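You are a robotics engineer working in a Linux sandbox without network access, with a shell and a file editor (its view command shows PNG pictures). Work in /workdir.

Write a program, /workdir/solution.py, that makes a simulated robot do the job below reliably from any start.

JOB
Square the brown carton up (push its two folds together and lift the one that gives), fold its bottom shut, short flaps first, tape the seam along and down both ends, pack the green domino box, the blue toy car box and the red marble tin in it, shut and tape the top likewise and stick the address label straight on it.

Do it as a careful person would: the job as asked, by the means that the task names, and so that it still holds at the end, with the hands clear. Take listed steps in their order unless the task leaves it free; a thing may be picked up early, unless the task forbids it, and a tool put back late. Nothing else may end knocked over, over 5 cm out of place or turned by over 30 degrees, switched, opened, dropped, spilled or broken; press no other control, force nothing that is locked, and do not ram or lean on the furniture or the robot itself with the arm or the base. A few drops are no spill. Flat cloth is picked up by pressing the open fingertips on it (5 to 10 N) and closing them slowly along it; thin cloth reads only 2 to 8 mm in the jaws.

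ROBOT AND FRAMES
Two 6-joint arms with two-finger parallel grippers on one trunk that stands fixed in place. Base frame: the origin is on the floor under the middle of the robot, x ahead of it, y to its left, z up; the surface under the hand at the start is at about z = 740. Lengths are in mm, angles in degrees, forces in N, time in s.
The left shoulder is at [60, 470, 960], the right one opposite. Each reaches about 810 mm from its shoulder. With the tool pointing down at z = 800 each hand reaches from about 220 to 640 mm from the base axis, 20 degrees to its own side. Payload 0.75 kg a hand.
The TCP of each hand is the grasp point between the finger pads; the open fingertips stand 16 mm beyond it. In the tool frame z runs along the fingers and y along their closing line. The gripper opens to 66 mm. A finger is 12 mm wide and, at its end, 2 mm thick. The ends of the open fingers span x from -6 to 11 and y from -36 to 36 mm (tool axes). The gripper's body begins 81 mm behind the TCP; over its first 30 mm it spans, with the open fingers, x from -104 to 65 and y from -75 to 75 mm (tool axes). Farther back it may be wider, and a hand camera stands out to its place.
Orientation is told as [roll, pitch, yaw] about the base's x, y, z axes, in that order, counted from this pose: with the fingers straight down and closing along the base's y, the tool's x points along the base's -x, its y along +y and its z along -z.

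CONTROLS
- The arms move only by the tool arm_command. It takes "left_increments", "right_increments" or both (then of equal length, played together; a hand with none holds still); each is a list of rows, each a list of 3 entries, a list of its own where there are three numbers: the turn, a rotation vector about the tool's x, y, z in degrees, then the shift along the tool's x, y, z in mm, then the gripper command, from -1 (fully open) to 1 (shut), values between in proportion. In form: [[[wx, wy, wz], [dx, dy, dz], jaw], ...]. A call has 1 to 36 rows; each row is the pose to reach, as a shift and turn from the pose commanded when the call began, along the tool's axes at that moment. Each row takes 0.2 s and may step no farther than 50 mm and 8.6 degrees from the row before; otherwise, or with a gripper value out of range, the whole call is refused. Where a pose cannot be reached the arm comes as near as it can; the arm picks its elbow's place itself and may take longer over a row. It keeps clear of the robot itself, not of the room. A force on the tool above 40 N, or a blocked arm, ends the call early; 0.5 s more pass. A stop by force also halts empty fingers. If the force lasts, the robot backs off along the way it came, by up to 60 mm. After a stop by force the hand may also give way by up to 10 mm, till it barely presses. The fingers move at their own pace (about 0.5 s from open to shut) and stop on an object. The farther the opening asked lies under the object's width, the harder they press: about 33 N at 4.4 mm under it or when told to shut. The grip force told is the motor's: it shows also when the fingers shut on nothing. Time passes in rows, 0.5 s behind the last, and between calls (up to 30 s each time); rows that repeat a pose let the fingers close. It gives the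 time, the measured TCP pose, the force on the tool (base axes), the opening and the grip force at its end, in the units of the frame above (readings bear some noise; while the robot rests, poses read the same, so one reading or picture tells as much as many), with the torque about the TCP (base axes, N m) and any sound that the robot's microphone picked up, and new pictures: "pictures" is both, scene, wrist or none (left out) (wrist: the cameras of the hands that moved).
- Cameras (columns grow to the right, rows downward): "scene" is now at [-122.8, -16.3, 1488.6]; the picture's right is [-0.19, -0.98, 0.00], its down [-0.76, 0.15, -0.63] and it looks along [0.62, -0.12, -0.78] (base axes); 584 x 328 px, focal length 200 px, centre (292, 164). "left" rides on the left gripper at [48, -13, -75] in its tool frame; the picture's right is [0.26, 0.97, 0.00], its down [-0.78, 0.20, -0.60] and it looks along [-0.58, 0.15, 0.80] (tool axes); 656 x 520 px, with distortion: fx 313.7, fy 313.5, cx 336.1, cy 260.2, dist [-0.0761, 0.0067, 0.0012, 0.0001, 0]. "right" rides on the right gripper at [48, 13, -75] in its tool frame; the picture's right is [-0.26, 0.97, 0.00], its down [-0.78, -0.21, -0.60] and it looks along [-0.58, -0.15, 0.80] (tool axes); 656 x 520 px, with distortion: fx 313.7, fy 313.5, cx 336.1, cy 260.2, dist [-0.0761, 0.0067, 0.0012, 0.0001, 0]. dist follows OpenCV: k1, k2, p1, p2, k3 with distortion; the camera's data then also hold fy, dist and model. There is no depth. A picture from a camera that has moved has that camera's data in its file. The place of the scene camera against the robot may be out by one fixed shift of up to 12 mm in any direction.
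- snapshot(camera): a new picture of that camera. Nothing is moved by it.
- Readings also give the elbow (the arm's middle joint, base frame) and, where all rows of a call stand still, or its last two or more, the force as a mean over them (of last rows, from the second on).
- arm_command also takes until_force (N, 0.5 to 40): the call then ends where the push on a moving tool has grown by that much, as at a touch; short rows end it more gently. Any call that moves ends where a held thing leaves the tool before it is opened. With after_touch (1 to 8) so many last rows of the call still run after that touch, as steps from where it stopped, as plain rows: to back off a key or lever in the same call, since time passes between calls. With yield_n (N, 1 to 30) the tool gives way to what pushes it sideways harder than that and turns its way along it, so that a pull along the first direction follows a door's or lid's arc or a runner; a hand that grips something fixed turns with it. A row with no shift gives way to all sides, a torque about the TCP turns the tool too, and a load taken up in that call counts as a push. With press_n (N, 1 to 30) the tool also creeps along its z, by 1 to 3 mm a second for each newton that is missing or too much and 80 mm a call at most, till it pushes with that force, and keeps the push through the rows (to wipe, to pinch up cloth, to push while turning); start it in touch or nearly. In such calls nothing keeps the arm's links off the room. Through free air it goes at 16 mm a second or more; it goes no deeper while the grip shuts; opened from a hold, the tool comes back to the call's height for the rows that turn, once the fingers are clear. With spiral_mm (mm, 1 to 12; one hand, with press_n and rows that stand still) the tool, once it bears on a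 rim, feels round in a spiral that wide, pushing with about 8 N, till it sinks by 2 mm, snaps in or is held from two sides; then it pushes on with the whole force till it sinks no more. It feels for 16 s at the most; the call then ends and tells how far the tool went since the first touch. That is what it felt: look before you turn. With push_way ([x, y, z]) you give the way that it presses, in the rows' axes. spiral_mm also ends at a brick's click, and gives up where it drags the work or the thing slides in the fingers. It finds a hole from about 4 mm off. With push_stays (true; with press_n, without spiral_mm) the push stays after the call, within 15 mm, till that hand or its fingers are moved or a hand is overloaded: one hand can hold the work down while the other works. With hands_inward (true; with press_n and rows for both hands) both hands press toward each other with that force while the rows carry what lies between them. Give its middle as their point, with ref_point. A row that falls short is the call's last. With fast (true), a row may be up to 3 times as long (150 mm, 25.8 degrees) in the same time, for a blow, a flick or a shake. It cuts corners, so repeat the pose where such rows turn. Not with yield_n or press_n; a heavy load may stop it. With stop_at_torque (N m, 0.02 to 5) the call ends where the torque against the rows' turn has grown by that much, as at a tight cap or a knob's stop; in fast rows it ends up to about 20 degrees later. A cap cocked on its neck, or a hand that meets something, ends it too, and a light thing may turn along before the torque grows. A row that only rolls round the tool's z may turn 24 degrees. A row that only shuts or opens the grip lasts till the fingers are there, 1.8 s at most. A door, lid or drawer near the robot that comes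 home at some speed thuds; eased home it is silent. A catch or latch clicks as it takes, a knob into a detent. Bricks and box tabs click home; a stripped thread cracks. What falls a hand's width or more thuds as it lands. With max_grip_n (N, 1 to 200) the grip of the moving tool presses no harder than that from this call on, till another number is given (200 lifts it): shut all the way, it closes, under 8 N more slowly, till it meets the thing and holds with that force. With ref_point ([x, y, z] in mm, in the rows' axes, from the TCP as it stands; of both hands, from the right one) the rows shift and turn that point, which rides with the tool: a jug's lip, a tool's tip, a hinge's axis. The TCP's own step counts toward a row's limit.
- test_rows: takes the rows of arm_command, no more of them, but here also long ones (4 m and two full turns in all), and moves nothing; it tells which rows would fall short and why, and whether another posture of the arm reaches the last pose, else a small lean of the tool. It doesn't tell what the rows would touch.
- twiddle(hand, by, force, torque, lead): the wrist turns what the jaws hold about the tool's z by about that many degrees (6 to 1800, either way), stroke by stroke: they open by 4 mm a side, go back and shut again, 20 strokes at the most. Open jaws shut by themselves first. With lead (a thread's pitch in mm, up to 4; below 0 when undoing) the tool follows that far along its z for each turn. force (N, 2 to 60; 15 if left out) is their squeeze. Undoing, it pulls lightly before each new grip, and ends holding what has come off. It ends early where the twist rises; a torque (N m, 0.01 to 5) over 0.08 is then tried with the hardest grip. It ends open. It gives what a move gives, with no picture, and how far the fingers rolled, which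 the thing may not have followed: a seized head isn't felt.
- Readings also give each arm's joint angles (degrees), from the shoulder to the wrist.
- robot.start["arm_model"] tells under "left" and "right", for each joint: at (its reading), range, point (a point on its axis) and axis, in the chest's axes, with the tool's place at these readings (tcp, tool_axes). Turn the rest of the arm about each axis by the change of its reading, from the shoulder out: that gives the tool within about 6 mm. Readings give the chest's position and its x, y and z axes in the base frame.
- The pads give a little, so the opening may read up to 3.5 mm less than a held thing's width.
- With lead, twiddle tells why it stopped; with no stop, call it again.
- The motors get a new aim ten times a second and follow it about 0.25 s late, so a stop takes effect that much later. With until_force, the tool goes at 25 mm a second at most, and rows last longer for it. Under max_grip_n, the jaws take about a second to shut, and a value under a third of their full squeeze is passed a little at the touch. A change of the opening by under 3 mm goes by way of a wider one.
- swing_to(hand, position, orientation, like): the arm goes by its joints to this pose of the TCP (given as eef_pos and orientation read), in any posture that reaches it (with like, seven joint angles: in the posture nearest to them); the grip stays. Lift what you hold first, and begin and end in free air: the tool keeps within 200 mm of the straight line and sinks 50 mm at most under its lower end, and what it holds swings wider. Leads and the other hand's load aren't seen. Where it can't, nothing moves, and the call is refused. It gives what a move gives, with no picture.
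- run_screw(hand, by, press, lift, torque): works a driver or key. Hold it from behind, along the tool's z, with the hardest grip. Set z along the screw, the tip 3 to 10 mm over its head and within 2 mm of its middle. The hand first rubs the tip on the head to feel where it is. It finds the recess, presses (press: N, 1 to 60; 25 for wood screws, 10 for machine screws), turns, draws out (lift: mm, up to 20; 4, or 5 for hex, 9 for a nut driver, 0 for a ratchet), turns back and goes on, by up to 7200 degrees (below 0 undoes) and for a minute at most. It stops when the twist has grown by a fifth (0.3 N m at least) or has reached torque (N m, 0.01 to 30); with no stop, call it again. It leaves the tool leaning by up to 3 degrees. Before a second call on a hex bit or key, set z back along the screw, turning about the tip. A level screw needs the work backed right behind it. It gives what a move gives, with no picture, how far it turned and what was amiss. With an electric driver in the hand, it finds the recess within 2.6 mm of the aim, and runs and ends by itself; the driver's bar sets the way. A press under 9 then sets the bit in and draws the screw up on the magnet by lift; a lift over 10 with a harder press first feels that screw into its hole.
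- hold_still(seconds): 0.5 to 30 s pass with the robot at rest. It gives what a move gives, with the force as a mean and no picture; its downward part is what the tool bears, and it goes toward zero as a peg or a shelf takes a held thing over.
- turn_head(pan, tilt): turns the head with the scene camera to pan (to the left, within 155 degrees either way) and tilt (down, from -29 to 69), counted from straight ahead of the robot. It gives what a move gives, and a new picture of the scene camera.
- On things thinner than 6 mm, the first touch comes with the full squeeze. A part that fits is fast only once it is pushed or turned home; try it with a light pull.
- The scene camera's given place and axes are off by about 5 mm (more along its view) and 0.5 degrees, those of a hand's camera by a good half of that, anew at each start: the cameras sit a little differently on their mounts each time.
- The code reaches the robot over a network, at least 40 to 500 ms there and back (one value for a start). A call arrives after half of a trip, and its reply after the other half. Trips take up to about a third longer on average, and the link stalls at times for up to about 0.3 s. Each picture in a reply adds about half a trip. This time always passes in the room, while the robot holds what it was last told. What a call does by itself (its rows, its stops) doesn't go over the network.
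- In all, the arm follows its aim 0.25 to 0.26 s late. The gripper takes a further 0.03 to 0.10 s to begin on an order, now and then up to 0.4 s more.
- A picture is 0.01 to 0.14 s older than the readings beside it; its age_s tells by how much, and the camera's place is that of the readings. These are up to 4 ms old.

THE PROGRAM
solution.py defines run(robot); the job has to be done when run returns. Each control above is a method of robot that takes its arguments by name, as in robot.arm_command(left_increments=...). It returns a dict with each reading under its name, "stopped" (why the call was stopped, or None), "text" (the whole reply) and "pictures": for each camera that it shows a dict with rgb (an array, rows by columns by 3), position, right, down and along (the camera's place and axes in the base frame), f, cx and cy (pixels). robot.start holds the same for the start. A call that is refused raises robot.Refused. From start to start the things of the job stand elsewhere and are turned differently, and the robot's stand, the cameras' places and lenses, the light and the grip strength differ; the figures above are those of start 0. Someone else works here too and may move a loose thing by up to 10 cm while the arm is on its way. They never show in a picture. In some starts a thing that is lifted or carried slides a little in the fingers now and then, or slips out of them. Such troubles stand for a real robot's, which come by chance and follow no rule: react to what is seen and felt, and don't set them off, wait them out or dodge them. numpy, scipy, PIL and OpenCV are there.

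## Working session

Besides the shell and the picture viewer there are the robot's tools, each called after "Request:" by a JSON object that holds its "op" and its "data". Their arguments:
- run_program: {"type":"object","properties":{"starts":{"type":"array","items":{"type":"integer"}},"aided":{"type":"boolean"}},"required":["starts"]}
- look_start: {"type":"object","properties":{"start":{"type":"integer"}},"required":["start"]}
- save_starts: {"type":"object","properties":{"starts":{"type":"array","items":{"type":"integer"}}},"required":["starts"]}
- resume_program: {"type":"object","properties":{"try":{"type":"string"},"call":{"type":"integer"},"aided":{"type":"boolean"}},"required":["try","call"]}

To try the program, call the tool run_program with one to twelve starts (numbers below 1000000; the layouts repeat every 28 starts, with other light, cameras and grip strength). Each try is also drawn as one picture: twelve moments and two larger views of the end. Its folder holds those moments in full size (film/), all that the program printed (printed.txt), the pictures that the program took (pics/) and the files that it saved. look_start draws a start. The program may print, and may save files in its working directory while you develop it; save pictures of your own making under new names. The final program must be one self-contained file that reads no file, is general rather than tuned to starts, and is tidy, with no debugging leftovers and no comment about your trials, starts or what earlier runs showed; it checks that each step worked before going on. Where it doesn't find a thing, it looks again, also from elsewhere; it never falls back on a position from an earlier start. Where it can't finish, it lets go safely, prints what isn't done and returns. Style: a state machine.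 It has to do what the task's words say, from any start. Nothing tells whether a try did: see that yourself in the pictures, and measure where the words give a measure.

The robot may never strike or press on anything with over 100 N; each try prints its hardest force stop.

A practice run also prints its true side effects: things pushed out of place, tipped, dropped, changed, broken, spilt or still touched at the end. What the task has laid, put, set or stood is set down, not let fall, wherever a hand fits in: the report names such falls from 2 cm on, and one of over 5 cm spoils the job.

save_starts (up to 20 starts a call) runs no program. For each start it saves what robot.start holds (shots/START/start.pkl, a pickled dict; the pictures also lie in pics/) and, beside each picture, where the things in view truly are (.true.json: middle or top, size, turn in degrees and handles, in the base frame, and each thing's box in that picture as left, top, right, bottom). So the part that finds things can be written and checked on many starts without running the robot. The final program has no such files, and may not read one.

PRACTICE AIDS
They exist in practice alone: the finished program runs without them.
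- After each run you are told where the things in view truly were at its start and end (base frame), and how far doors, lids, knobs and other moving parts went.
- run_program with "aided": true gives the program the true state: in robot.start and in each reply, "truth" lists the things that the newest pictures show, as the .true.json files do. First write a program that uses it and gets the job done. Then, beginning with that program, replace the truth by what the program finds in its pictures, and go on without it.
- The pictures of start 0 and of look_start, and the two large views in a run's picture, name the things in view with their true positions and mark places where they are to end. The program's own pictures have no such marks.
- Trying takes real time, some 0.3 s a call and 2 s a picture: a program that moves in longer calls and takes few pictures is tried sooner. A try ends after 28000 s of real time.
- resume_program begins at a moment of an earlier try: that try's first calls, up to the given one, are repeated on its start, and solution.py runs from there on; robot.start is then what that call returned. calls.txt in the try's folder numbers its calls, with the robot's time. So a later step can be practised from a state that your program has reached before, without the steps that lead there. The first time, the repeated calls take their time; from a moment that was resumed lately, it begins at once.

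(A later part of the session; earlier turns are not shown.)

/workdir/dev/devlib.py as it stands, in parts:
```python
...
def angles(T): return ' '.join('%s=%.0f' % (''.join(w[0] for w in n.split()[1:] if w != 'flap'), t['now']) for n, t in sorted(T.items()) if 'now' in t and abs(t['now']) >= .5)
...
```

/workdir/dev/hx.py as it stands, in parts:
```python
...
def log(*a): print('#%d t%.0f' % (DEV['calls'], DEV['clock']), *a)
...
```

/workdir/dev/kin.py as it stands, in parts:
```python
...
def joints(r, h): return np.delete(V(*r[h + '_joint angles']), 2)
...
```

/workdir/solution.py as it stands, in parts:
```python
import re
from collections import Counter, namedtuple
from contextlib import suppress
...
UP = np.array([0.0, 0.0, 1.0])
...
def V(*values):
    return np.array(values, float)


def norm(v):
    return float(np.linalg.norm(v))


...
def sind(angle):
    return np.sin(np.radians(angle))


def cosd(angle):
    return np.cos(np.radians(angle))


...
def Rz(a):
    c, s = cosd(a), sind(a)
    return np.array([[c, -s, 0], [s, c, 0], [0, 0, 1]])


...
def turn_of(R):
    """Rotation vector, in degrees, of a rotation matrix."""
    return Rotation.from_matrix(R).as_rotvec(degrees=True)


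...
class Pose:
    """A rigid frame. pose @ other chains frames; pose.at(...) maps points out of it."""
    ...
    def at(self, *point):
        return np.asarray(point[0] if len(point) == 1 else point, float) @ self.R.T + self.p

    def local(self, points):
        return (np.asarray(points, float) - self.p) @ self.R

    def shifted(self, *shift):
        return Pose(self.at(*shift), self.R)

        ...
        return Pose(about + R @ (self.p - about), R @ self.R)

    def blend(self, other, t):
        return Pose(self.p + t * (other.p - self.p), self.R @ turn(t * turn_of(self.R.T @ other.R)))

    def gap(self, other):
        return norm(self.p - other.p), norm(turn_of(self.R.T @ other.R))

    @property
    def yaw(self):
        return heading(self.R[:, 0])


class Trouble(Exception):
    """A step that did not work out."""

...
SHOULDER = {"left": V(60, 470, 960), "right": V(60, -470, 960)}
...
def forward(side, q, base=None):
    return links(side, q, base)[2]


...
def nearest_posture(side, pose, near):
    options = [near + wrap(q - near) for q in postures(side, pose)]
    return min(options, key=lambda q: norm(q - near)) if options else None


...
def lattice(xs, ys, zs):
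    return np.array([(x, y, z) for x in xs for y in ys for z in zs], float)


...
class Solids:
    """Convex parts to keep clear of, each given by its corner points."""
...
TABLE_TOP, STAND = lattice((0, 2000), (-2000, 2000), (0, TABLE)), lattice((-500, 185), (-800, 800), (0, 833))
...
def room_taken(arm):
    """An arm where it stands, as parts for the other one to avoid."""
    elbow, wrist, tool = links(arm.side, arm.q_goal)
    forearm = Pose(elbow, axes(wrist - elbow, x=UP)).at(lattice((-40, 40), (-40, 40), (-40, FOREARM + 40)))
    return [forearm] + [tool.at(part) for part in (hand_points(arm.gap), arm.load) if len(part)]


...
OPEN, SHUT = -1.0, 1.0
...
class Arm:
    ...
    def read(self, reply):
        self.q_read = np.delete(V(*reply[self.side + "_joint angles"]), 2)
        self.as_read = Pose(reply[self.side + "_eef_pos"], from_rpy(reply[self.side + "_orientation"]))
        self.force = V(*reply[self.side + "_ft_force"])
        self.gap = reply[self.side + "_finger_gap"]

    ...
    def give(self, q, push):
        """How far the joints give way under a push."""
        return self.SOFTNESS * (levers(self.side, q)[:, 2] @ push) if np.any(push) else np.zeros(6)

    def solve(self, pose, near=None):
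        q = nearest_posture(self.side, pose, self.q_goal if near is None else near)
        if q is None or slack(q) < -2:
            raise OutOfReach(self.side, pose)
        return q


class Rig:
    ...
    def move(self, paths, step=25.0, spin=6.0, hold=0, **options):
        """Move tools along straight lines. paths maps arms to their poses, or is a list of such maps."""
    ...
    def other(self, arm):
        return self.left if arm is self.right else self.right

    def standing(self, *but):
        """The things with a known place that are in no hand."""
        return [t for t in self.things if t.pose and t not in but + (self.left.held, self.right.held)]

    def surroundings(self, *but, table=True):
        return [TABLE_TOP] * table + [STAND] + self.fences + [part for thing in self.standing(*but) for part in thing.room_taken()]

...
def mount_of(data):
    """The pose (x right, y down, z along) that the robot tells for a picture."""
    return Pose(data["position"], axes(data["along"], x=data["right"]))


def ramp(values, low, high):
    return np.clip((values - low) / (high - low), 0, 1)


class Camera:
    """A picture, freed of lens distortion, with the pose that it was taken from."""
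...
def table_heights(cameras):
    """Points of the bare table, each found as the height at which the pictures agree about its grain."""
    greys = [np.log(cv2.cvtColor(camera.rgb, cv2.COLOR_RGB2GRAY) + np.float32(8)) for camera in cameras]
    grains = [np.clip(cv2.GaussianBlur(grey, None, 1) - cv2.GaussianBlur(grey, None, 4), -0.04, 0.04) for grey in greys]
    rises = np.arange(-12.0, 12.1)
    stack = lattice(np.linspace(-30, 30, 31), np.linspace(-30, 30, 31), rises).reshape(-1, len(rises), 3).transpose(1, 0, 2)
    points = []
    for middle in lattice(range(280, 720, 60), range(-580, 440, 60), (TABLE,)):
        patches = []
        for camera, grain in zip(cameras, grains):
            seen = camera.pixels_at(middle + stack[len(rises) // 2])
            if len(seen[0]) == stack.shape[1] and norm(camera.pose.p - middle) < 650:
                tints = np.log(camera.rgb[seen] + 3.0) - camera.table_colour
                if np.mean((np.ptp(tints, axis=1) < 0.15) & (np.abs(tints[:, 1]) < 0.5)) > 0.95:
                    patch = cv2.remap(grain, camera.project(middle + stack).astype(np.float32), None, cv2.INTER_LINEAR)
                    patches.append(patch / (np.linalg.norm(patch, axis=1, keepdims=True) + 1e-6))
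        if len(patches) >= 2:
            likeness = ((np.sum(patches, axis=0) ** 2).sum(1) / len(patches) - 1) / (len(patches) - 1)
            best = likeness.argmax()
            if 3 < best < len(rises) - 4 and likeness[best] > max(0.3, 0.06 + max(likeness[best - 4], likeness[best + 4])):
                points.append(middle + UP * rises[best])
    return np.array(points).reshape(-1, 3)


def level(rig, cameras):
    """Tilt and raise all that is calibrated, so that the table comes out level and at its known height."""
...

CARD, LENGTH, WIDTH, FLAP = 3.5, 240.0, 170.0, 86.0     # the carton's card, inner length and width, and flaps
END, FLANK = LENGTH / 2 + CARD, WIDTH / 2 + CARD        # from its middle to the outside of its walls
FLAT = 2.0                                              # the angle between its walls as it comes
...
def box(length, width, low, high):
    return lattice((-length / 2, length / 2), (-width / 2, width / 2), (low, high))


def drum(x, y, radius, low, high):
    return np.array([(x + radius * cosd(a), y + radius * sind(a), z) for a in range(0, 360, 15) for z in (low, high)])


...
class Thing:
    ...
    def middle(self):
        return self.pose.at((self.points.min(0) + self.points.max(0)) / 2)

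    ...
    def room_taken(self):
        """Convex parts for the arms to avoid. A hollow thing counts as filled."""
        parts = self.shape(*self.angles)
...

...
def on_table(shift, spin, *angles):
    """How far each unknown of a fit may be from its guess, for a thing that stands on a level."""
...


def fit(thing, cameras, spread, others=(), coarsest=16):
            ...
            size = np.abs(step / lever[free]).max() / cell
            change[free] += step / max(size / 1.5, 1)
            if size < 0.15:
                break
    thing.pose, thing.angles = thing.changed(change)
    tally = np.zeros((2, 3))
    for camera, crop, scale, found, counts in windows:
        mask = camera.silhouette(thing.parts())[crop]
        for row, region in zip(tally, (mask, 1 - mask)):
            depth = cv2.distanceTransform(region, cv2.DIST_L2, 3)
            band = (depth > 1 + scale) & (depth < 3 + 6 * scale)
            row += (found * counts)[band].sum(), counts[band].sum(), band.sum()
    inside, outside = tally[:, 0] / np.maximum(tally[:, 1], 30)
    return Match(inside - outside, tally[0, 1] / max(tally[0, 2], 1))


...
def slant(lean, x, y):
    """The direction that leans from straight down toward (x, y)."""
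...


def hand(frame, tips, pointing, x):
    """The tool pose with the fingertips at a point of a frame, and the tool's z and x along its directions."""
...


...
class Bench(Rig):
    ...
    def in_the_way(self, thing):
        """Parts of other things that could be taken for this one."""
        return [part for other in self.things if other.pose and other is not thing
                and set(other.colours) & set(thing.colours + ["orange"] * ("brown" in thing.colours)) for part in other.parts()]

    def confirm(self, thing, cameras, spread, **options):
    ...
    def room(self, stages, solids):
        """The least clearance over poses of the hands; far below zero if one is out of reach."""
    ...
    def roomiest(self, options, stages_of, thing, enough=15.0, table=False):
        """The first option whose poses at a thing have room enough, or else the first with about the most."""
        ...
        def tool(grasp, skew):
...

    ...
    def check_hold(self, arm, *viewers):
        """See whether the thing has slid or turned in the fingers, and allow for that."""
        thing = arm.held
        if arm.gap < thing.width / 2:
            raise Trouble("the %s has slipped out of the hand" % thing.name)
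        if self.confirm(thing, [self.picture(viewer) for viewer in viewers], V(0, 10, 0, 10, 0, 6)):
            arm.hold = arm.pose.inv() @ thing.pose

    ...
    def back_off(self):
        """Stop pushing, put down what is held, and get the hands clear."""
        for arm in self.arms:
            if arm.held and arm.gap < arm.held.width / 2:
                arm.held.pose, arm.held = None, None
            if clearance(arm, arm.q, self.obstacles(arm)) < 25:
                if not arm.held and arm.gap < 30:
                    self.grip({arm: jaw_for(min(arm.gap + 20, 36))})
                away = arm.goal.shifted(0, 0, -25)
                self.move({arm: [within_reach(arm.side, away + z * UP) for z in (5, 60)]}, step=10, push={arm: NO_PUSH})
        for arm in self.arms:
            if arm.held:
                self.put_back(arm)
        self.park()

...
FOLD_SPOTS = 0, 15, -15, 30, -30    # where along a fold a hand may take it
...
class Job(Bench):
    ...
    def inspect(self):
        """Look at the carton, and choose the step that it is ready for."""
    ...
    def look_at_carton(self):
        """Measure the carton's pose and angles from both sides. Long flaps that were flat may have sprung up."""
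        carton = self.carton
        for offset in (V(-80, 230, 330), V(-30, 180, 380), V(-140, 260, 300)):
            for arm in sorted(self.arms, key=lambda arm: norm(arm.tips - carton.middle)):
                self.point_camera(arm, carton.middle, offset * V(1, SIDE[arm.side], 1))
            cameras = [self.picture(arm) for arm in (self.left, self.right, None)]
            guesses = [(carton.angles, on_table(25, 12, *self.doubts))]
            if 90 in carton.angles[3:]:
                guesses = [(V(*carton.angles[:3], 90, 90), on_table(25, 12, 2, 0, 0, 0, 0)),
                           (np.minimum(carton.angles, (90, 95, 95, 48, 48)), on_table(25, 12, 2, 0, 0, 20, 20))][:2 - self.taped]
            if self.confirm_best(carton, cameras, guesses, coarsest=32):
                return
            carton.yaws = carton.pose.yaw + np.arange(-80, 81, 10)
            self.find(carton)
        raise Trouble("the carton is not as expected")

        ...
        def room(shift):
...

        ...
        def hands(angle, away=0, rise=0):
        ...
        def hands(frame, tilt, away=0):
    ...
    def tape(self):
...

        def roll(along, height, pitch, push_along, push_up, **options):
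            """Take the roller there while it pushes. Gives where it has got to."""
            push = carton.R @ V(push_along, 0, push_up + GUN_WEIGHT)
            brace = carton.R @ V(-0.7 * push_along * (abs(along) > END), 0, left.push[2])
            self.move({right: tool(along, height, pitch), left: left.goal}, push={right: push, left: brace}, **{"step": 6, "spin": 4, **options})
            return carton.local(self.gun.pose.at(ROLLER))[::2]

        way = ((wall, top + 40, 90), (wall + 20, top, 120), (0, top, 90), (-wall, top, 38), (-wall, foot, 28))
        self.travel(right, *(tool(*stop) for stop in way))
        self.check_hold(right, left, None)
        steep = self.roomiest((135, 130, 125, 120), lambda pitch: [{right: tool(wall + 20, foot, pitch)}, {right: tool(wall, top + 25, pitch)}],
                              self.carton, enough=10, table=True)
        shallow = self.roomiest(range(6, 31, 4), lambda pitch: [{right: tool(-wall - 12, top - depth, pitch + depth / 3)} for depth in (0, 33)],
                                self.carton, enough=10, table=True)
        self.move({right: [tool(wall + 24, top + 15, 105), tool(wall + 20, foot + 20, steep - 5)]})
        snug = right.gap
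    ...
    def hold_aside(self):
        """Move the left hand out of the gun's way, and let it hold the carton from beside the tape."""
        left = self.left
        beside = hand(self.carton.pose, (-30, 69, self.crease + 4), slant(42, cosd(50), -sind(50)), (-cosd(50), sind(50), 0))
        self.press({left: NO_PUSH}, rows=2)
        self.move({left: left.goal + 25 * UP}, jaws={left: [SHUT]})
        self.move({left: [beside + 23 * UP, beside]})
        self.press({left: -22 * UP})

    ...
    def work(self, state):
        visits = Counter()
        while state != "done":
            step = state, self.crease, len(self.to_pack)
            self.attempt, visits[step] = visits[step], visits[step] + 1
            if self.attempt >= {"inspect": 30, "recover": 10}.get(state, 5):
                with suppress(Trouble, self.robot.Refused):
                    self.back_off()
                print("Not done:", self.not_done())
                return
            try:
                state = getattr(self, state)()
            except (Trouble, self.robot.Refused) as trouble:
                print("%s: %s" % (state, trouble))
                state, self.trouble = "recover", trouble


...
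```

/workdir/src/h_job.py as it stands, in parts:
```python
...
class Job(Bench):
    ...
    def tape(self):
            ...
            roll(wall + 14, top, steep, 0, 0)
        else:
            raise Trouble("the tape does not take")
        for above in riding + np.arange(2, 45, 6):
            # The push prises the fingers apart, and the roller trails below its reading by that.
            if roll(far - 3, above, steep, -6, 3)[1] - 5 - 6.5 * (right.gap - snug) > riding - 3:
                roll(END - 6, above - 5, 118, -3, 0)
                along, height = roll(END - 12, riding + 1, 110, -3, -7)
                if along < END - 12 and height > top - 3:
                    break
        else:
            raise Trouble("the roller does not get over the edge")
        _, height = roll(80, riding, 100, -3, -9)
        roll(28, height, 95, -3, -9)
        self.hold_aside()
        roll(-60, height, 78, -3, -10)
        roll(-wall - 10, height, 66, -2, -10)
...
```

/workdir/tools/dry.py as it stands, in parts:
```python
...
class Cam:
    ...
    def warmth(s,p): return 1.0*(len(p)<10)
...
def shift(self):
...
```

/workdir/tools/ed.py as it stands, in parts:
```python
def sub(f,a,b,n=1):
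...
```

```bash
cd /workdir && awk 'length($0)>120 {f=FILENAME; sub(/src\//,"",f); print substr(f,1,1) FNR":"$0}' src/*.py; cat tools/ed.py; sed -n 268,276p src/h_job.py
```

```text
c75:        return forward(self.side, q - self.offsets - sag + friction * play - self.trim + self.give(q, push), Pose(SHOULDER[self.side]))
c155:            if "left the tool" not in stop or slips > 12 or any(arm.held and arm.gap < arm.held.width / 2 for arm in joints):
c188:            arguments[arm.side + "_increments"] = [[turn_of(s.R).tolist(), s.p.tolist(), float(jaw)] for s, jaw in steps]
c209:            parts = max(1, *(int(np.ceil(max(np.divide(now[arm].gap(ahead[arm]), (step, spin))) - 1e-6)) for arm in paths))
c212:                    joints[arm].append(arm.solve(now[arm].blend(ahead[arm], t), joints[arm][-1] if joints[arm] else None))
c237:        return [TABLE_TOP] * table + [STAND] + self.fences + [part for thing in self.standing(*but) for part in thing.room_taken()]
c304:        return Camera(data, arm.pose @ arm.mount if arm else self.head @ mount_of(data), hands, (arm or self).table_colour)
d28:        maps = cv2.initUndistortRectifyMap(lens, V(*data.get("dist", np.zeros(5))), None, ideal, self.size, cv2.CV_32FC1)
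d66:        r, g, b = np.moveaxis(np.log(cv2.GaussianBlur(self.rgb.astype(np.float32), None, 0.8) + 3) - self.table_colour, 2, 0)
d70:        return {"lit": lit, "brown": brownish, "table": ramp(np.hypot(warm, cool), 0.14, 0.1) * ramp(np.abs(g), 0.7, 0.5),
d76:                "white": ramp(light - 2.5 * np.maximum(warm, -0.14), 0.55, 0.85) * ramp(np.hypot(warm + 0.1, cool), 0.24, 0.17)}
e18:    spots, looks = cv2.SIFT_create(contrastThreshold=0.012, enable_precise_upscale=True).detectAndCompute(grey, camera.clear)
e35:                E, fits = cv2.findEssentialMat(places[sure[:, 0]], others[sure[:, 1]], np.eye(3), cv2.USAC_MAGSAC, 0.999, 0.003)
e90:        by_spot = (np.eye(2, 3) - (local[:, :2] / depth)[:, :, None] * UP) @ R[view].transpose(0, 2, 1) * (focal / depth[:, 0])[:, None, None]
e119:    stack = lattice(np.linspace(-30, 30, 31), np.linspace(-30, 30, 31), rises).reshape(-1, len(rises), 3).transpose(1, 0, 2)
e133:            if 3 < best < len(rises) - 4 and likeness[best] > max(0.3, 0.06 + max(likeness[best - 4], likeness[best + 4])):
f38:    folds = [V(-LENGTH / 2, 0, CARD), V(LENGTH / 2, 0, CARD), V(LENGTH / 2, 0, CARD) + rise, V(-LENGTH / 2, 0, CARD) + rise]
f42:        parts += [wall.at(box(norm(b - a), 101, 0, CARD)), wall.at(box(norm(b - a) - 2 * inset, 101 + 2 * FLAP, 0, CARD))]
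f60:            np.vstack([lattice((80,), (40, 42), (5, 53)), lattice((130, 132), (-53,), (5, 53))]), drum(*ROLLER[:2], ROLLER_RADIUS, 5, 53)]
f109:            for outline in cv2.findContours((found * camera.clear > 0.7).astype(np.uint8), cv2.RETR_EXTERNAL, cv2.CHAIN_APPROX_SIMPLE)[0]:
f181:    blobs = cv2.morphologyEx(((found * counts > 0.4) * table).astype(np.uint8), cv2.MORPH_CLOSE, np.ones((5, 5), np.uint8))
f197:        _, worth, _, best = cv2.minMaxLoc(cv2.matchTemplate(around, mask[upper:upper + high, left:left + wide], cv2.TM_CCORR))
g61:                and set(other.colours) & set(thing.colours + ["orange"] * ("brown" in thing.colours)) for part in other.parts()]
g91:        for arm, x, y in ((self.left, 450, 230), (self.right, 450, -400), (self.left, 450, -30), (self.right, 600, -150),
g158:            if not skews and self.room([{arm: tool(grasp, 0)}], Solids(self.surroundings(thing, table=False))) < 8 - 2 * attempt:
h116:                           (np.minimum(carton.angles, (90, 95, 95, 48, 48)), on_table(25, 12, 2, 0, 0, 20, 20))][:2 - self.taped]
h156:            rooms = (max(self.room([{arm: hold(flat.shifted(shift, 0, 0), FLAT, 10, across)}], solids) for across in FOLD_SPOTS)
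h175:        """Push the two folds together and lift the one that gives. Gives the hands' poses as a function of the angle."""
h186:                              lambda share: [{left: self.behind_fold(slid(share, 88), 88, 0, spots[left])}], self.carton)
h197:            self.travel(arm, *(stage[arm] for stage in (hands(start, 10, 70), hands(start), hands(last))), jaw=SHUT if arm is left else OPEN)
h213:        self.move([hands(angle) for angle in np.linspace(first, last, 6)], step=10, push={self.left: 4 * along, self.right: -4 * along})
h219:        """Open the flat tube a little, for good. It gives most easily to a fingertip right at the level of the crease."""
h229:            self.move({right: [hands(angle)[right] for angle in np.linspace(first, last, 7)[1:]]}, step=9, push={right: push})
h281:        tilt = self.roomiest((30, 38, 22, 14), lambda t: [hands(lying, t, 28), hands(lying, t)], self.carton, table=True)
h298:        twists = self.roomiest(product((-18, -30, -6), (15, 28, 2)), lambda twists: [self.on_walls(FLANK, twists, *stop) for stop in way],
h310:            start, end = (pose @ Pose((0, 0, self.crease - 45), Rz(90 * (half == END))) for pose in (self.carton.pose, self.place))
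h336:        """Pinch short flaps against their walls: from there they spring back to level. Shift the carton by them; it lags in turning."""
h355:        tips = flap.at(0, side * (CARD / 2 + away + half * max(cosd(angle + lean), 0)), np.interp(angle, (45, 90), (56, 50)))
h362:        outside = [{arm: within_reach(arm.side, self.behind_long_flap(arm, along, start, 25 + start / 2) + rise * max(40 - start, 0))
h396:        """Fold both long flaps at once, so that the light carton is not pushed away, unless one is half down already."""
h463:        """Pick the gun up. Its weight turns it in the fingers, so set its angle with its side plate against the carton."""
h489:            self.move({right: tool(along, height, pitch), left: left.goal}, push={right: push, left: brace}, **{"step": 6, "spin": 4, **options})
h495:        steep = self.roomiest((135, 130, 125, 120), lambda pitch: [{right: tool(wall + 20, foot, pitch)}, {right: tool(wall, top + 25, pitch)}],
h497:        shallow = self.roomiest(range(6, 31, 4), lambda pitch: [{right: tool(-wall - 12, top - depth, pitch + depth / 3)} for depth in (0, 33)],
h548:        beside = hand(self.carton.pose, (-30, 69, self.crease + 4), slant(42, cosd(50), -sind(50)), (-cosd(50), sind(50), 0))
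h561:                tape, card = (camera.warmth(carton.at(lattice((end * along,), ys, (top - depth,)))) for ys in (middle, sides))
h577:            """The tool when the thing is that far above the carton's floor. It passes the flaps' edges nearer the middle."""
y13:        parts = [("squaring the carton", self.carton.shape is lying_carton), ("shutting and taping its bottom", bottom_up and not self.taped),
def sub(f,a,b,n=1):
    f='/workdir/src/'+[x for x in __import__('os').listdir('/workdir/src') if x.startswith(f) and x.endswith('.py')][0]
    s=open(f).read(); assert s.count(a)>=1,(f,a); assert n==0 or s.count(a)==n,(f,a,s.count(a)); open(f,'w').write(s.replace(a,b))
def cut(f,a,b,new=''):
    f='/workdir/src/'+[x for x in __import__('os').listdir('/workdir/src') if x.startswith(f) and x.endswith('.py')][0]
    s=open(f).read(); assert s.count(a)==1,(a,s.count(a)); i=s.index(a); j=s.index(b,i+1) if b else len(s); open(f,'w').write(s[:i]+new+s[j:])
        self.move(stages[2:-1], spin=5, push=squeeze(stages[-1]))
        self.move(stages[-1], step=5)
        self.press({left: NO_PUSH, right: NO_PUSH})
        self.move([beside(way[-1], 14, 8), beside(way[-1], 34, 60)], step=10)

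    def stand_up(self):
        """Tip the tube onto its top end, so that the bottom flaps point up."""
        def hands(frame, tilt, away=0):
            return {arm: hand(frame, (end * (END + away + 6 * sind(tilt)), 0, 0), slant(90 - tilt, -end, 0), (0, 0, -1))
```

```bash
cd /workdir && cp solution.py /tmp/before.py && cat > /tmp/e2.py <<'E'
exec(open('/workdir/tools/ed.py').read())
sub('c','''        return forward(self.side, q - self.offsets - sag + friction * play - self.trim + self.give(q, push), Pose(SHOULDER[self.side]))
''','''        motors = q - self.offsets - sag + friction * play - self.trim + self.give(q, push)
        return forward(self.side, motors, Pose(SHOULDER[self.side]))
''')
sub('c','''            if "left the tool" not in stop or slips > 12 or any(arm.held and arm.gap < arm.held.width / 2 for arm in joints):
''','''            if "left the tool" not in stop or slips > 12 or any(arm.has_lost for arm in joints):
''')
sub('c','''    @property
    def load(self):''','''    @property
    def has_lost(self):
        """Whether the fingers have shut where they should hold something."""
        return self.held is not None and self.gap < self.held.width / 2

    @property
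    def load(self):''')
sub('g','''        if arm.gap < thing.width / 2:
''','''        if arm.has_lost:
''')
sub('g','''            if arm.held and arm.gap < arm.held.width / 2:
''','''            if arm.has_lost:
''')
sub('c','''[[turn_of(s.R).tolist(), s.p.tolist(), float(jaw)] for s, jaw in steps]''','''[[turn_of(step.R).tolist(), step.p.tolist(), float(jaw)]
                                                   for step, jaw in steps]''')
sub('c','''            parts = max(1, *(int(np.ceil(max(np.divide(now[arm].gap(ahead[arm]), (step, spin))) - 1e-6)) for arm in paths))
''','''            longest = max(max(np.divide(now[arm].gap(ahead[arm]), (step, spin))) for arm in paths)
            parts = max(1, int(np.ceil(longest - 1e-6)))
''')
sub('c','''                    joints[arm].append(arm.solve(now[arm].blend(ahead[arm], t), joints[arm][-1] if joints[arm] else None))
''','''                    near = joints[arm][-1] if joints[arm] else arm.q_goal
                    joints[arm].append(arm.solve(now[arm].blend(ahead[arm], t), near))
''')
sub('c','''    def solve(self, pose, near=None):
        q = nearest_posture(self.side, pose, self.q_goal if near is None else near)
''','''    def solve(self, pose, near):
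        q = nearest_posture(self.side, pose, near)
''')
sub('c','''        return [TABLE_TOP] * table + [STAND] + self.fences + [part for thing in self.standing(*but) for part in thing.room_taken()]
''','''        loose = [part for thing in self.standing(*but) for part in thing.room_taken()]
        return [TABLE_TOP] * table + [STAND] + self.fences + loose
''')
sub('c','''        return Camera(data, arm.pose @ arm.mount if arm else self.head @ mount_of(data), hands, (arm or self).table_colour)
''','''        pose = arm.pose @ arm.mount if arm else self.head @ mount_of(data)
        return Camera(data, pose, hands, (arm or self).table_colour)
''')
sub('d','''        maps = cv2.initUndistortRectifyMap(lens, V(*data.get("dist", np.zeros(5))), None, ideal, self.size, cv2.CV_32FC1)
''','''        distortion = V(*data.get("dist", np.zeros(5)))
        maps = cv2.initUndistortRectifyMap(lens, distortion, None, ideal, self.size, cv2.CV_32FC1)
''')
sub('d','''        r, g, b = np.moveaxis(np.log(cv2.GaussianBlur(self.rgb.astype(np.float32), None, 0.8) + 3) - self.table_colour, 2, 0)
''','''        smooth = cv2.GaussianBlur(self.rgb.astype(np.float32), None, 0.8)
        r, g, b = np.moveaxis(np.log(smooth + 3) - self.table_colour, 2, 0)
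''')
sub('d','''{"lit": lit, "brown": brownish, "table": ramp''','''{"lit": lit, "brown": brownish,
                "table": ramp''')
sub('d','''0.55, 0.85) * ramp(np.hypot(warm + 0.1''','''0.55, 0.85)
                * ramp(np.hypot(warm + 0.1''')
sub('e','''    spots, looks = cv2.SIFT_create(contrastThreshold=0.012, enable_precise_upscale=True).detectAndCompute(grey, camera.clear)
''','''    finder = cv2.SIFT_create(contrastThreshold=0.012, enable_precise_upscale=True)
    spots, looks = finder.detectAndCompute(grey, camera.clear)
''')
sub('e','''np.eye(3), cv2.USAC_MAGSAC''','''np.eye(3),
                                               cv2.USAC_MAGSAC''')
sub('e','''        by_spot = (np.eye(2, 3) - (local[:, :2] / depth)[:, :, None] * UP) @ R[view].transpose(0, 2, 1) * (focal / depth[:, 0])[:, None, None]
''','''        by_local = np.eye(2, 3) - (local[:, :2] / depth)[:, :, None] * UP
        by_spot = by_local @ R[view].transpose(0, 2, 1) * (focal / depth[:, 0])[:, None, None]
''')
sub('e','''    rises = np.arange(-12.0, 12.1)
    stack = lattice(np.linspace(-30, 30, 31), np.linspace(-30, 30, 31), rises).reshape''','''    across, rises = np.linspace(-30, 30, 31), np.arange(-12.0, 12.1)
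    stack = lattice(across, across, rises).reshape''')
sub('e','''likeness[best] > max(0.3, 0.06 + max(likeness[best - 4], likeness[best + 4])):''','''likeness[best] > max(0.3, 0.06 + likeness[[best - 4, best + 4]].max()):''')
sub('f','''    folds = [V(-LENGTH / 2, 0, CARD), V(LENGTH / 2, 0, CARD), V(LENGTH / 2, 0, CARD) + rise, V(-LENGTH / 2, 0, CARD) + rise]
''','''    near, far = V(-LENGTH / 2, 0, CARD), V(LENGTH / 2, 0, CARD)
    folds = [near, far, far + rise, near + rise]
''')
sub('f','''        parts += [wall.at(box(norm(b - a), 101, 0, CARD)), wall.at(box(norm(b - a) - 2 * inset, 101 + 2 * FLAP, 0, CARD))]
''','''        parts += [wall.at(box(norm(b - a), HEIGHT, 0, CARD)),
                  wall.at(box(norm(b - a) - 2 * inset, HEIGHT + 2 * FLAP, 0, CARD))]
''')
sub('f','''CARD, LENGTH, WIDTH, FLAP = 3.5, 240.0, 170.0, 86.0     # the carton's card, inner length and width, and flaps
''','''LENGTH, WIDTH, HEIGHT = 240.0, 170.0, 101.0             # of the carton's walls
CARD, FLAP = 3.5, 86.0                                  # the thickness of its card, and the depth of its flaps
''')
sub('f','''(-53,), (5, 53))]), drum(''','''(-53,), (5, 53))]),
            drum(''')
sub('f','''            for outline in cv2.findContours((found * camera.clear > 0.7).astype(np.uint8), cv2.RETR_EXTERNAL, cv2.CHAIN_APPROX_SIMPLE)[0]:
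''','''            sure = (found * camera.clear > 0.7).astype(np.uint8)
            for outline in cv2.findContours(sure, cv2.RETR_EXTERNAL, cv2.CHAIN_APPROX_SIMPLE)[0]:
''')
sub('f','''    blobs = cv2.morphologyEx(((found * counts > 0.4) * table).astype(np.uint8), cv2.MORPH_CLOSE, np.ones((5, 5), np.uint8))
''','''    likely = ((found * counts > 0.4) * table).astype(np.uint8)
    blobs = cv2.morphologyEx(likely, cv2.MORPH_CLOSE, np.ones((5, 5), np.uint8))
''')
sub('f','''        _, worth, _, best = cv2.minMaxLoc(cv2.matchTemplate(around, mask[upper:upper + high, left:left + wide], cv2.TM_CCORR))
''','''        covered = cv2.matchTemplate(around, mask[upper:upper + high, left:left + wide], cv2.TM_CCORR)
        _, worth, _, best = cv2.minMaxLoc(covered)
''')
sub('f','''        for row, region in zip(tally, (mask, 1 - mask)):''','''        for side, region in enumerate((mask, 1 - mask)):''')
sub('f','''            row += (found * counts)''','''            tally[side] += (found * counts)''')
sub('g','''        return [part for other in self.things if other.pose and other is not thing
                and set(other.colours) & set(thing.colours + ["orange"] * ("brown" in thing.colours)) for part in other.parts()]
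''','''        alike = set(thing.colours + ["orange"] * ("brown" in thing.colours))
        return [part for other in self.things if other.pose and other is not thing and alike & set(other.colours)
                for part in other.parts()]
''')
sub('g','''(self.left, 450, -30), (self.right, 600, -150),
                          (self.left, 300, 200)''','''(self.left, 450, -30),
                          (self.right, 600, -150), (self.left, 300, 200)''')
sub('g','''            if not skews and self.room([{arm: tool(grasp, 0)}], Solids(self.surroundings(thing, table=False))) < 8 - 2 * attempt:
''','''            neighbours = Solids(self.surroundings(thing, table=False))
            if not skews and self.room([{arm: tool(grasp, 0)}], neighbours) < 8 - 2 * attempt:
''')
sub('h','''                guesses = [(V(*carton.angles[:3], 90, 90), on_table(25, 12, 2, 0, 0, 0, 0)),
                           (np.minimum(carton.angles, (90, 95, 95, 48, 48)), on_table(25, 12, 2, 0, 0, 20, 20))][:2 - self.taped]
''','''                flat = V(*carton.angles[:3], 90, 90), on_table(25, 12, 2, 0, 0, 0, 0)
                sprung = np.minimum(carton.angles, (90, 95, 95, 48, 48)), on_table(25, 12, 2, 0, 0, 20, 20)
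                guesses = [flat] if self.taped else [flat, sprung]
''')
sub('h','''            rooms = (max(self.room([{arm: hold(flat.shifted(shift, 0, 0), FLAT, 10, across)}], solids) for across in FOLD_SPOTS)
''','''            tube = flat.shifted(shift, 0, 0)
            rooms = (max(self.room([{arm: hold(tube, FLAT, 10, across)}], solids) for across in FOLD_SPOTS)
''')
sub('h','''Gives the hands' poses as a function of the angle."""''','''Gives the hands' poses, by the angle."""''')
sub('h','''88, 0, spots[left])}], self.carton)''','''88, 0, spots[left])}],
                              self.carton)''')
sub('h','''hands(start), hands(last))), jaw=SHUT''','''hands(start), hands(last))),
                        jaw=SHUT''')
sub('h','''np.linspace(first, last, 6)], step=10, push=''','''np.linspace(first, last, 6)], step=10,
                  push=''')
sub('h','''It gives most easily to a fingertip right at the level of the crease."""''','''It gives most easily to a fingertip level with the crease."""''')
sub('h','''            self.move({right: [hands(angle)[right] for angle in np.linspace(first, last, 7)[1:]]}, step=9, push={right: push})
''','''            arc = [hands(angle)[right] for angle in np.linspace(first, last, 7)[1:]]
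            self.move({right: arc}, step=9, push={right: push})
''')
sub('h','''hands(lying, t)], self.carton, table=True)''','''hands(lying, t)],
                             self.carton, table=True)''')
sub('h','''product((-18, -30, -6), (15, 28, 2)), lambda twists:''','''product((-18, -30, -6), (15, 28, 2)),
                               lambda twists:''')
sub('h','''            start, end = (pose @ Pose((0, 0, self.crease - 45), Rz(90 * (half == END))) for pose in (self.carton.pose, self.place))
''','''            between_hands = Pose((0, 0, self.crease - 45), Rz(90 * (half == END)))
            start, end = self.carton.pose @ between_hands, self.place @ between_hands
''')
sub('h','''        """Pinch short flaps against their walls: from there they spring back to level. Shift the carton by them; it lags in turning."""
''','''        """Pinch short flaps against their walls: from there they spring back to level.

        With a goal, the carton is shifted there by them.
        """
''')
sub('h','''        tips = flap.at(0, side * (CARD / 2 + away + half * max(cosd(angle + lean), 0)), np.interp(angle, (45, 90), (56, 50)))
''','''        out = CARD / 2 + away + half * max(cosd(angle + lean), 0)
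        tips = flap.at(0, side * out, np.interp(angle, (45, 90), (56, 50)))
''')
sub('h','''25 + start / 2) + rise * max(40 - start, 0))''','''25 + start / 2)
                                      + rise * max(40 - start, 0))''')
sub('h','''"""Fold both long flaps at once, so that the light carton is not pushed away, unless one is half down already."""''','''"""Fold both long flaps at once, so that the light carton is not pushed away, unless one is half down."""''')
sub('h','''"""Pick the gun up. Its weight turns it in the fingers, so set its angle with its side plate against the carton."""''','''"""Pick the gun up. Its weight turns it in the fingers, so set its angle against the carton's wall."""''')
sub('h','''push={right: push, left: brace}, **{''','''push={right: push, left: brace},
                      **{''')
sub('h','''(135, 130, 125, 120), lambda pitch: [{right: tool(wall + 20, foot, pitch)}, {right: tool(wall, top + 25, pitch)}],
                              self.carton, enough=10, table=True)
        shallow = self.roomiest(range(6, 31, 4), lambda pitch: [{right: tool(-wall - 12, top - depth, pitch + depth / 3)} for depth in (0, 33)],
                                self.carton, enough=10, table=True)
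''','''(135, 130, 125, 120), up_far_wall, self.carton, enough=10, table=True)
        shallow = self.roomiest(range(6, 31, 4), down_near_wall, self.carton, enough=10, table=True)
''')
sub('h','''        way = ((wall, top + 40, 90),''','''        def up_far_wall(pitch):
            return [{right: tool(wall + 20, foot, pitch)}, {right: tool(wall, top + 25, pitch)}]

        def down_near_wall(pitch):
            return [{right: tool(-wall - 12, top - depth, pitch + depth / 3)} for depth in (0, 33)]

        way = ((wall, top + 40, 90),''')
sub('h','''        left = self.left
        beside = hand(self.carton.pose, (-30, 69, self.crease + 4), slant(42, cosd(50), -sind(50)), (-cosd(50), sind(50), 0))
''','''        left, toward = self.left, V(cosd(50), -sind(50), 0)
        beside = hand(self.carton.pose, (-30, 69, self.crease + 4), slant(42, *toward[:2]), -toward)
''')
sub('h','''                tape, card = (camera.warmth(carton.at(lattice((end * along,), ys, (top - depth,)))) for ys in (middle, sides))
''','''                tape, card = (camera.warmth(carton.at(lattice((end * along,), ys, (top - depth,))))
                              for ys in (middle, sides))
''')
sub('h','''"""The tool when the thing is that far above the carton's floor. It passes the flaps' edges nearer the middle."""''','''"""The tool when the thing is that far above the carton's floor. It passes the flaps nearer the middle."""''')
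sub('y','''lying_carton), ("shutting and taping its bottom"''','''lying_carton),
                 ("shutting and taping its bottom"''')
sub('a','''import re
from collections''','''"""Make up a flat carton, pack it, tape it shut and label it, with two soft arms.

The file goes from the bottom up: geometry, arm kinematics, route finding, moving the arms (Rig), cameras,
calibration, the things and how they are found, handling any loose thing (Bench), and the state machine (Job).

    calibrate > survey > make_room > loosen > square > stand_up
    > fold_bottom_ends > fold_sides > hold_shut > fetch_gun > tape > check_tape > turn_over
    > pack > check_packed (for each thing)
    > fold_top > hold_shut > fetch_gun > tape > check_tape > stick_label > check_label

Between the steps, inspect looks at the carton and chooses the next one, which may be the same again, or shift.
Any trouble leads to recover, and from there to inspect. Lengths are in mm, angles in degrees, forces in N.
"""
import re
from collections''')
E
python3 /tmp/e2.py && tools/mk final && awk 'length($0)>120 {print FNR": "length($0)": "$0}' solution.py; grep -n "\.solve(" src/*.py dev/hx.py tools/*.py | grep -v linalg; sed -n 1,12p tools/dry.py
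```

```text
built 06:45:26
src/c_rig.py:221:                    joints[arm].append(arm.solve(now[arm].blend(ahead[arm], t), near))
"""kinematic dry run on the saved layouts: dry.py [starts] """
import warnings; warnings.simplefilter('ignore')
import os; os.environ['OMP_NUM_THREADS']=os.environ['OPENBLAS_NUM_THREADS']='1'
import glob, sys, json, pickle, traceback
for _f in ['']: exec(compile(''.join(open(f).read() for f in sorted(glob.glob('/workdir/src/[a-y]_*.py'))), 'all', 'exec'))
np.set_printoptions(precision=0, suppress=True, linewidth=200)
def truth0(s):
    T={}
    for c in ['left','right','scene']:
        for t in json.load(open(f'/workdir/shots/{s}/pics/000_{c}.true.json'))['things']: T[t['name']]=t
    return T
NAMES={'carton':'brown carton','tape gun':'red tape gun','label':'address label','domino box':'green domino box','toy car box':'blue toy car box','marble tin':'red marble tin'}
```

```bash
cd /workdir && cat > /tmp/e3.py <<'E'
exec(open('/workdir/tools/ed.py').read())
sub('y','''        visits = Counter()
''','''        """Go from state to state till the job is done, or till a step has been tried too often."""
        visits = Counter()
        troubles = Trouble, self.robot.Refused, ValueError, cv2.error      # the last two where a picture is of no use
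''')
sub('y','suppress(Trouble, self.robot.Refused)','suppress(*troubles)')
sub('y','except (Trouble, self.robot.Refused) as trouble','except troubles as trouble')
E
python3 /tmp/e3.py && tools/mk final && tail -22 solution.py && timeout 500 python3 tools/dry.py 0 5 24 2>&1 | cut -c1-400 | tail -12
```

```text
built 06:45:37

    def work(self, state):
        """Go from state to state till the job is done, or till a step has been tried too often."""
        visits = Counter()
        troubles = Trouble, self.robot.Refused, ValueError, cv2.error      # the last two where a picture is of no use
        while state != "done":
            step = state, self.crease, len(self.to_pack)
            self.attempt, visits[step] = visits[step], visits[step] + 1
            if self.attempt >= {"inspect": 30, "recover": 10}.get(state, 5):
                with suppress(*troubles):
                    self.back_off()
                print("Not done:", self.not_done())
                return
            try:
                state = getattr(self, state)()
            except troubles as trouble:
                print("%s: %s" % (state, trouble))
                state, self.trouble = "recover", trouble


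def run(robot):
    Job(robot).work("calibrate")
tape: the roller does not get over the edge
  ^ start 0 None
0 calls 125 rows 1264 pics 32 time 429 cpu 16
tape: the roller does not get over the edge
  ^ start 5 None
5 calls 132 rows 1337 pics 36 time 458 cpu 15
tape: the roller does not get over the edge
  ^ start 24 None
24 calls 132 rows 1330 pics 36 time 457 cpu 12
```

```bash
cd /workdir && sed -i 's/if along < END - 12 and height/if along < END - 11 and height/' src/h_job.py && tools/mk final && timeout 550 python3 tools/dry.py 0 5 24 2>&1 | cut -c1-300 | tail -12; cp -r src dev/src_v8; md5sum solution.py
```

```text
built 06:46:14
draw 5 domino box [-45.   0.] 0 24
5 calls 332 rows 3468 pics 92 time 1176 cpu 43
0 calls 317 rows 3319 pics 87 time 1123 cpu 38
draw 24 toy car box [30.  0.] 0 23
24 calls 337 rows 3513 pics 92 time 1190 cpu 41
027654ddf243a223de58b5eb6d0e4c3a  solution.py
```

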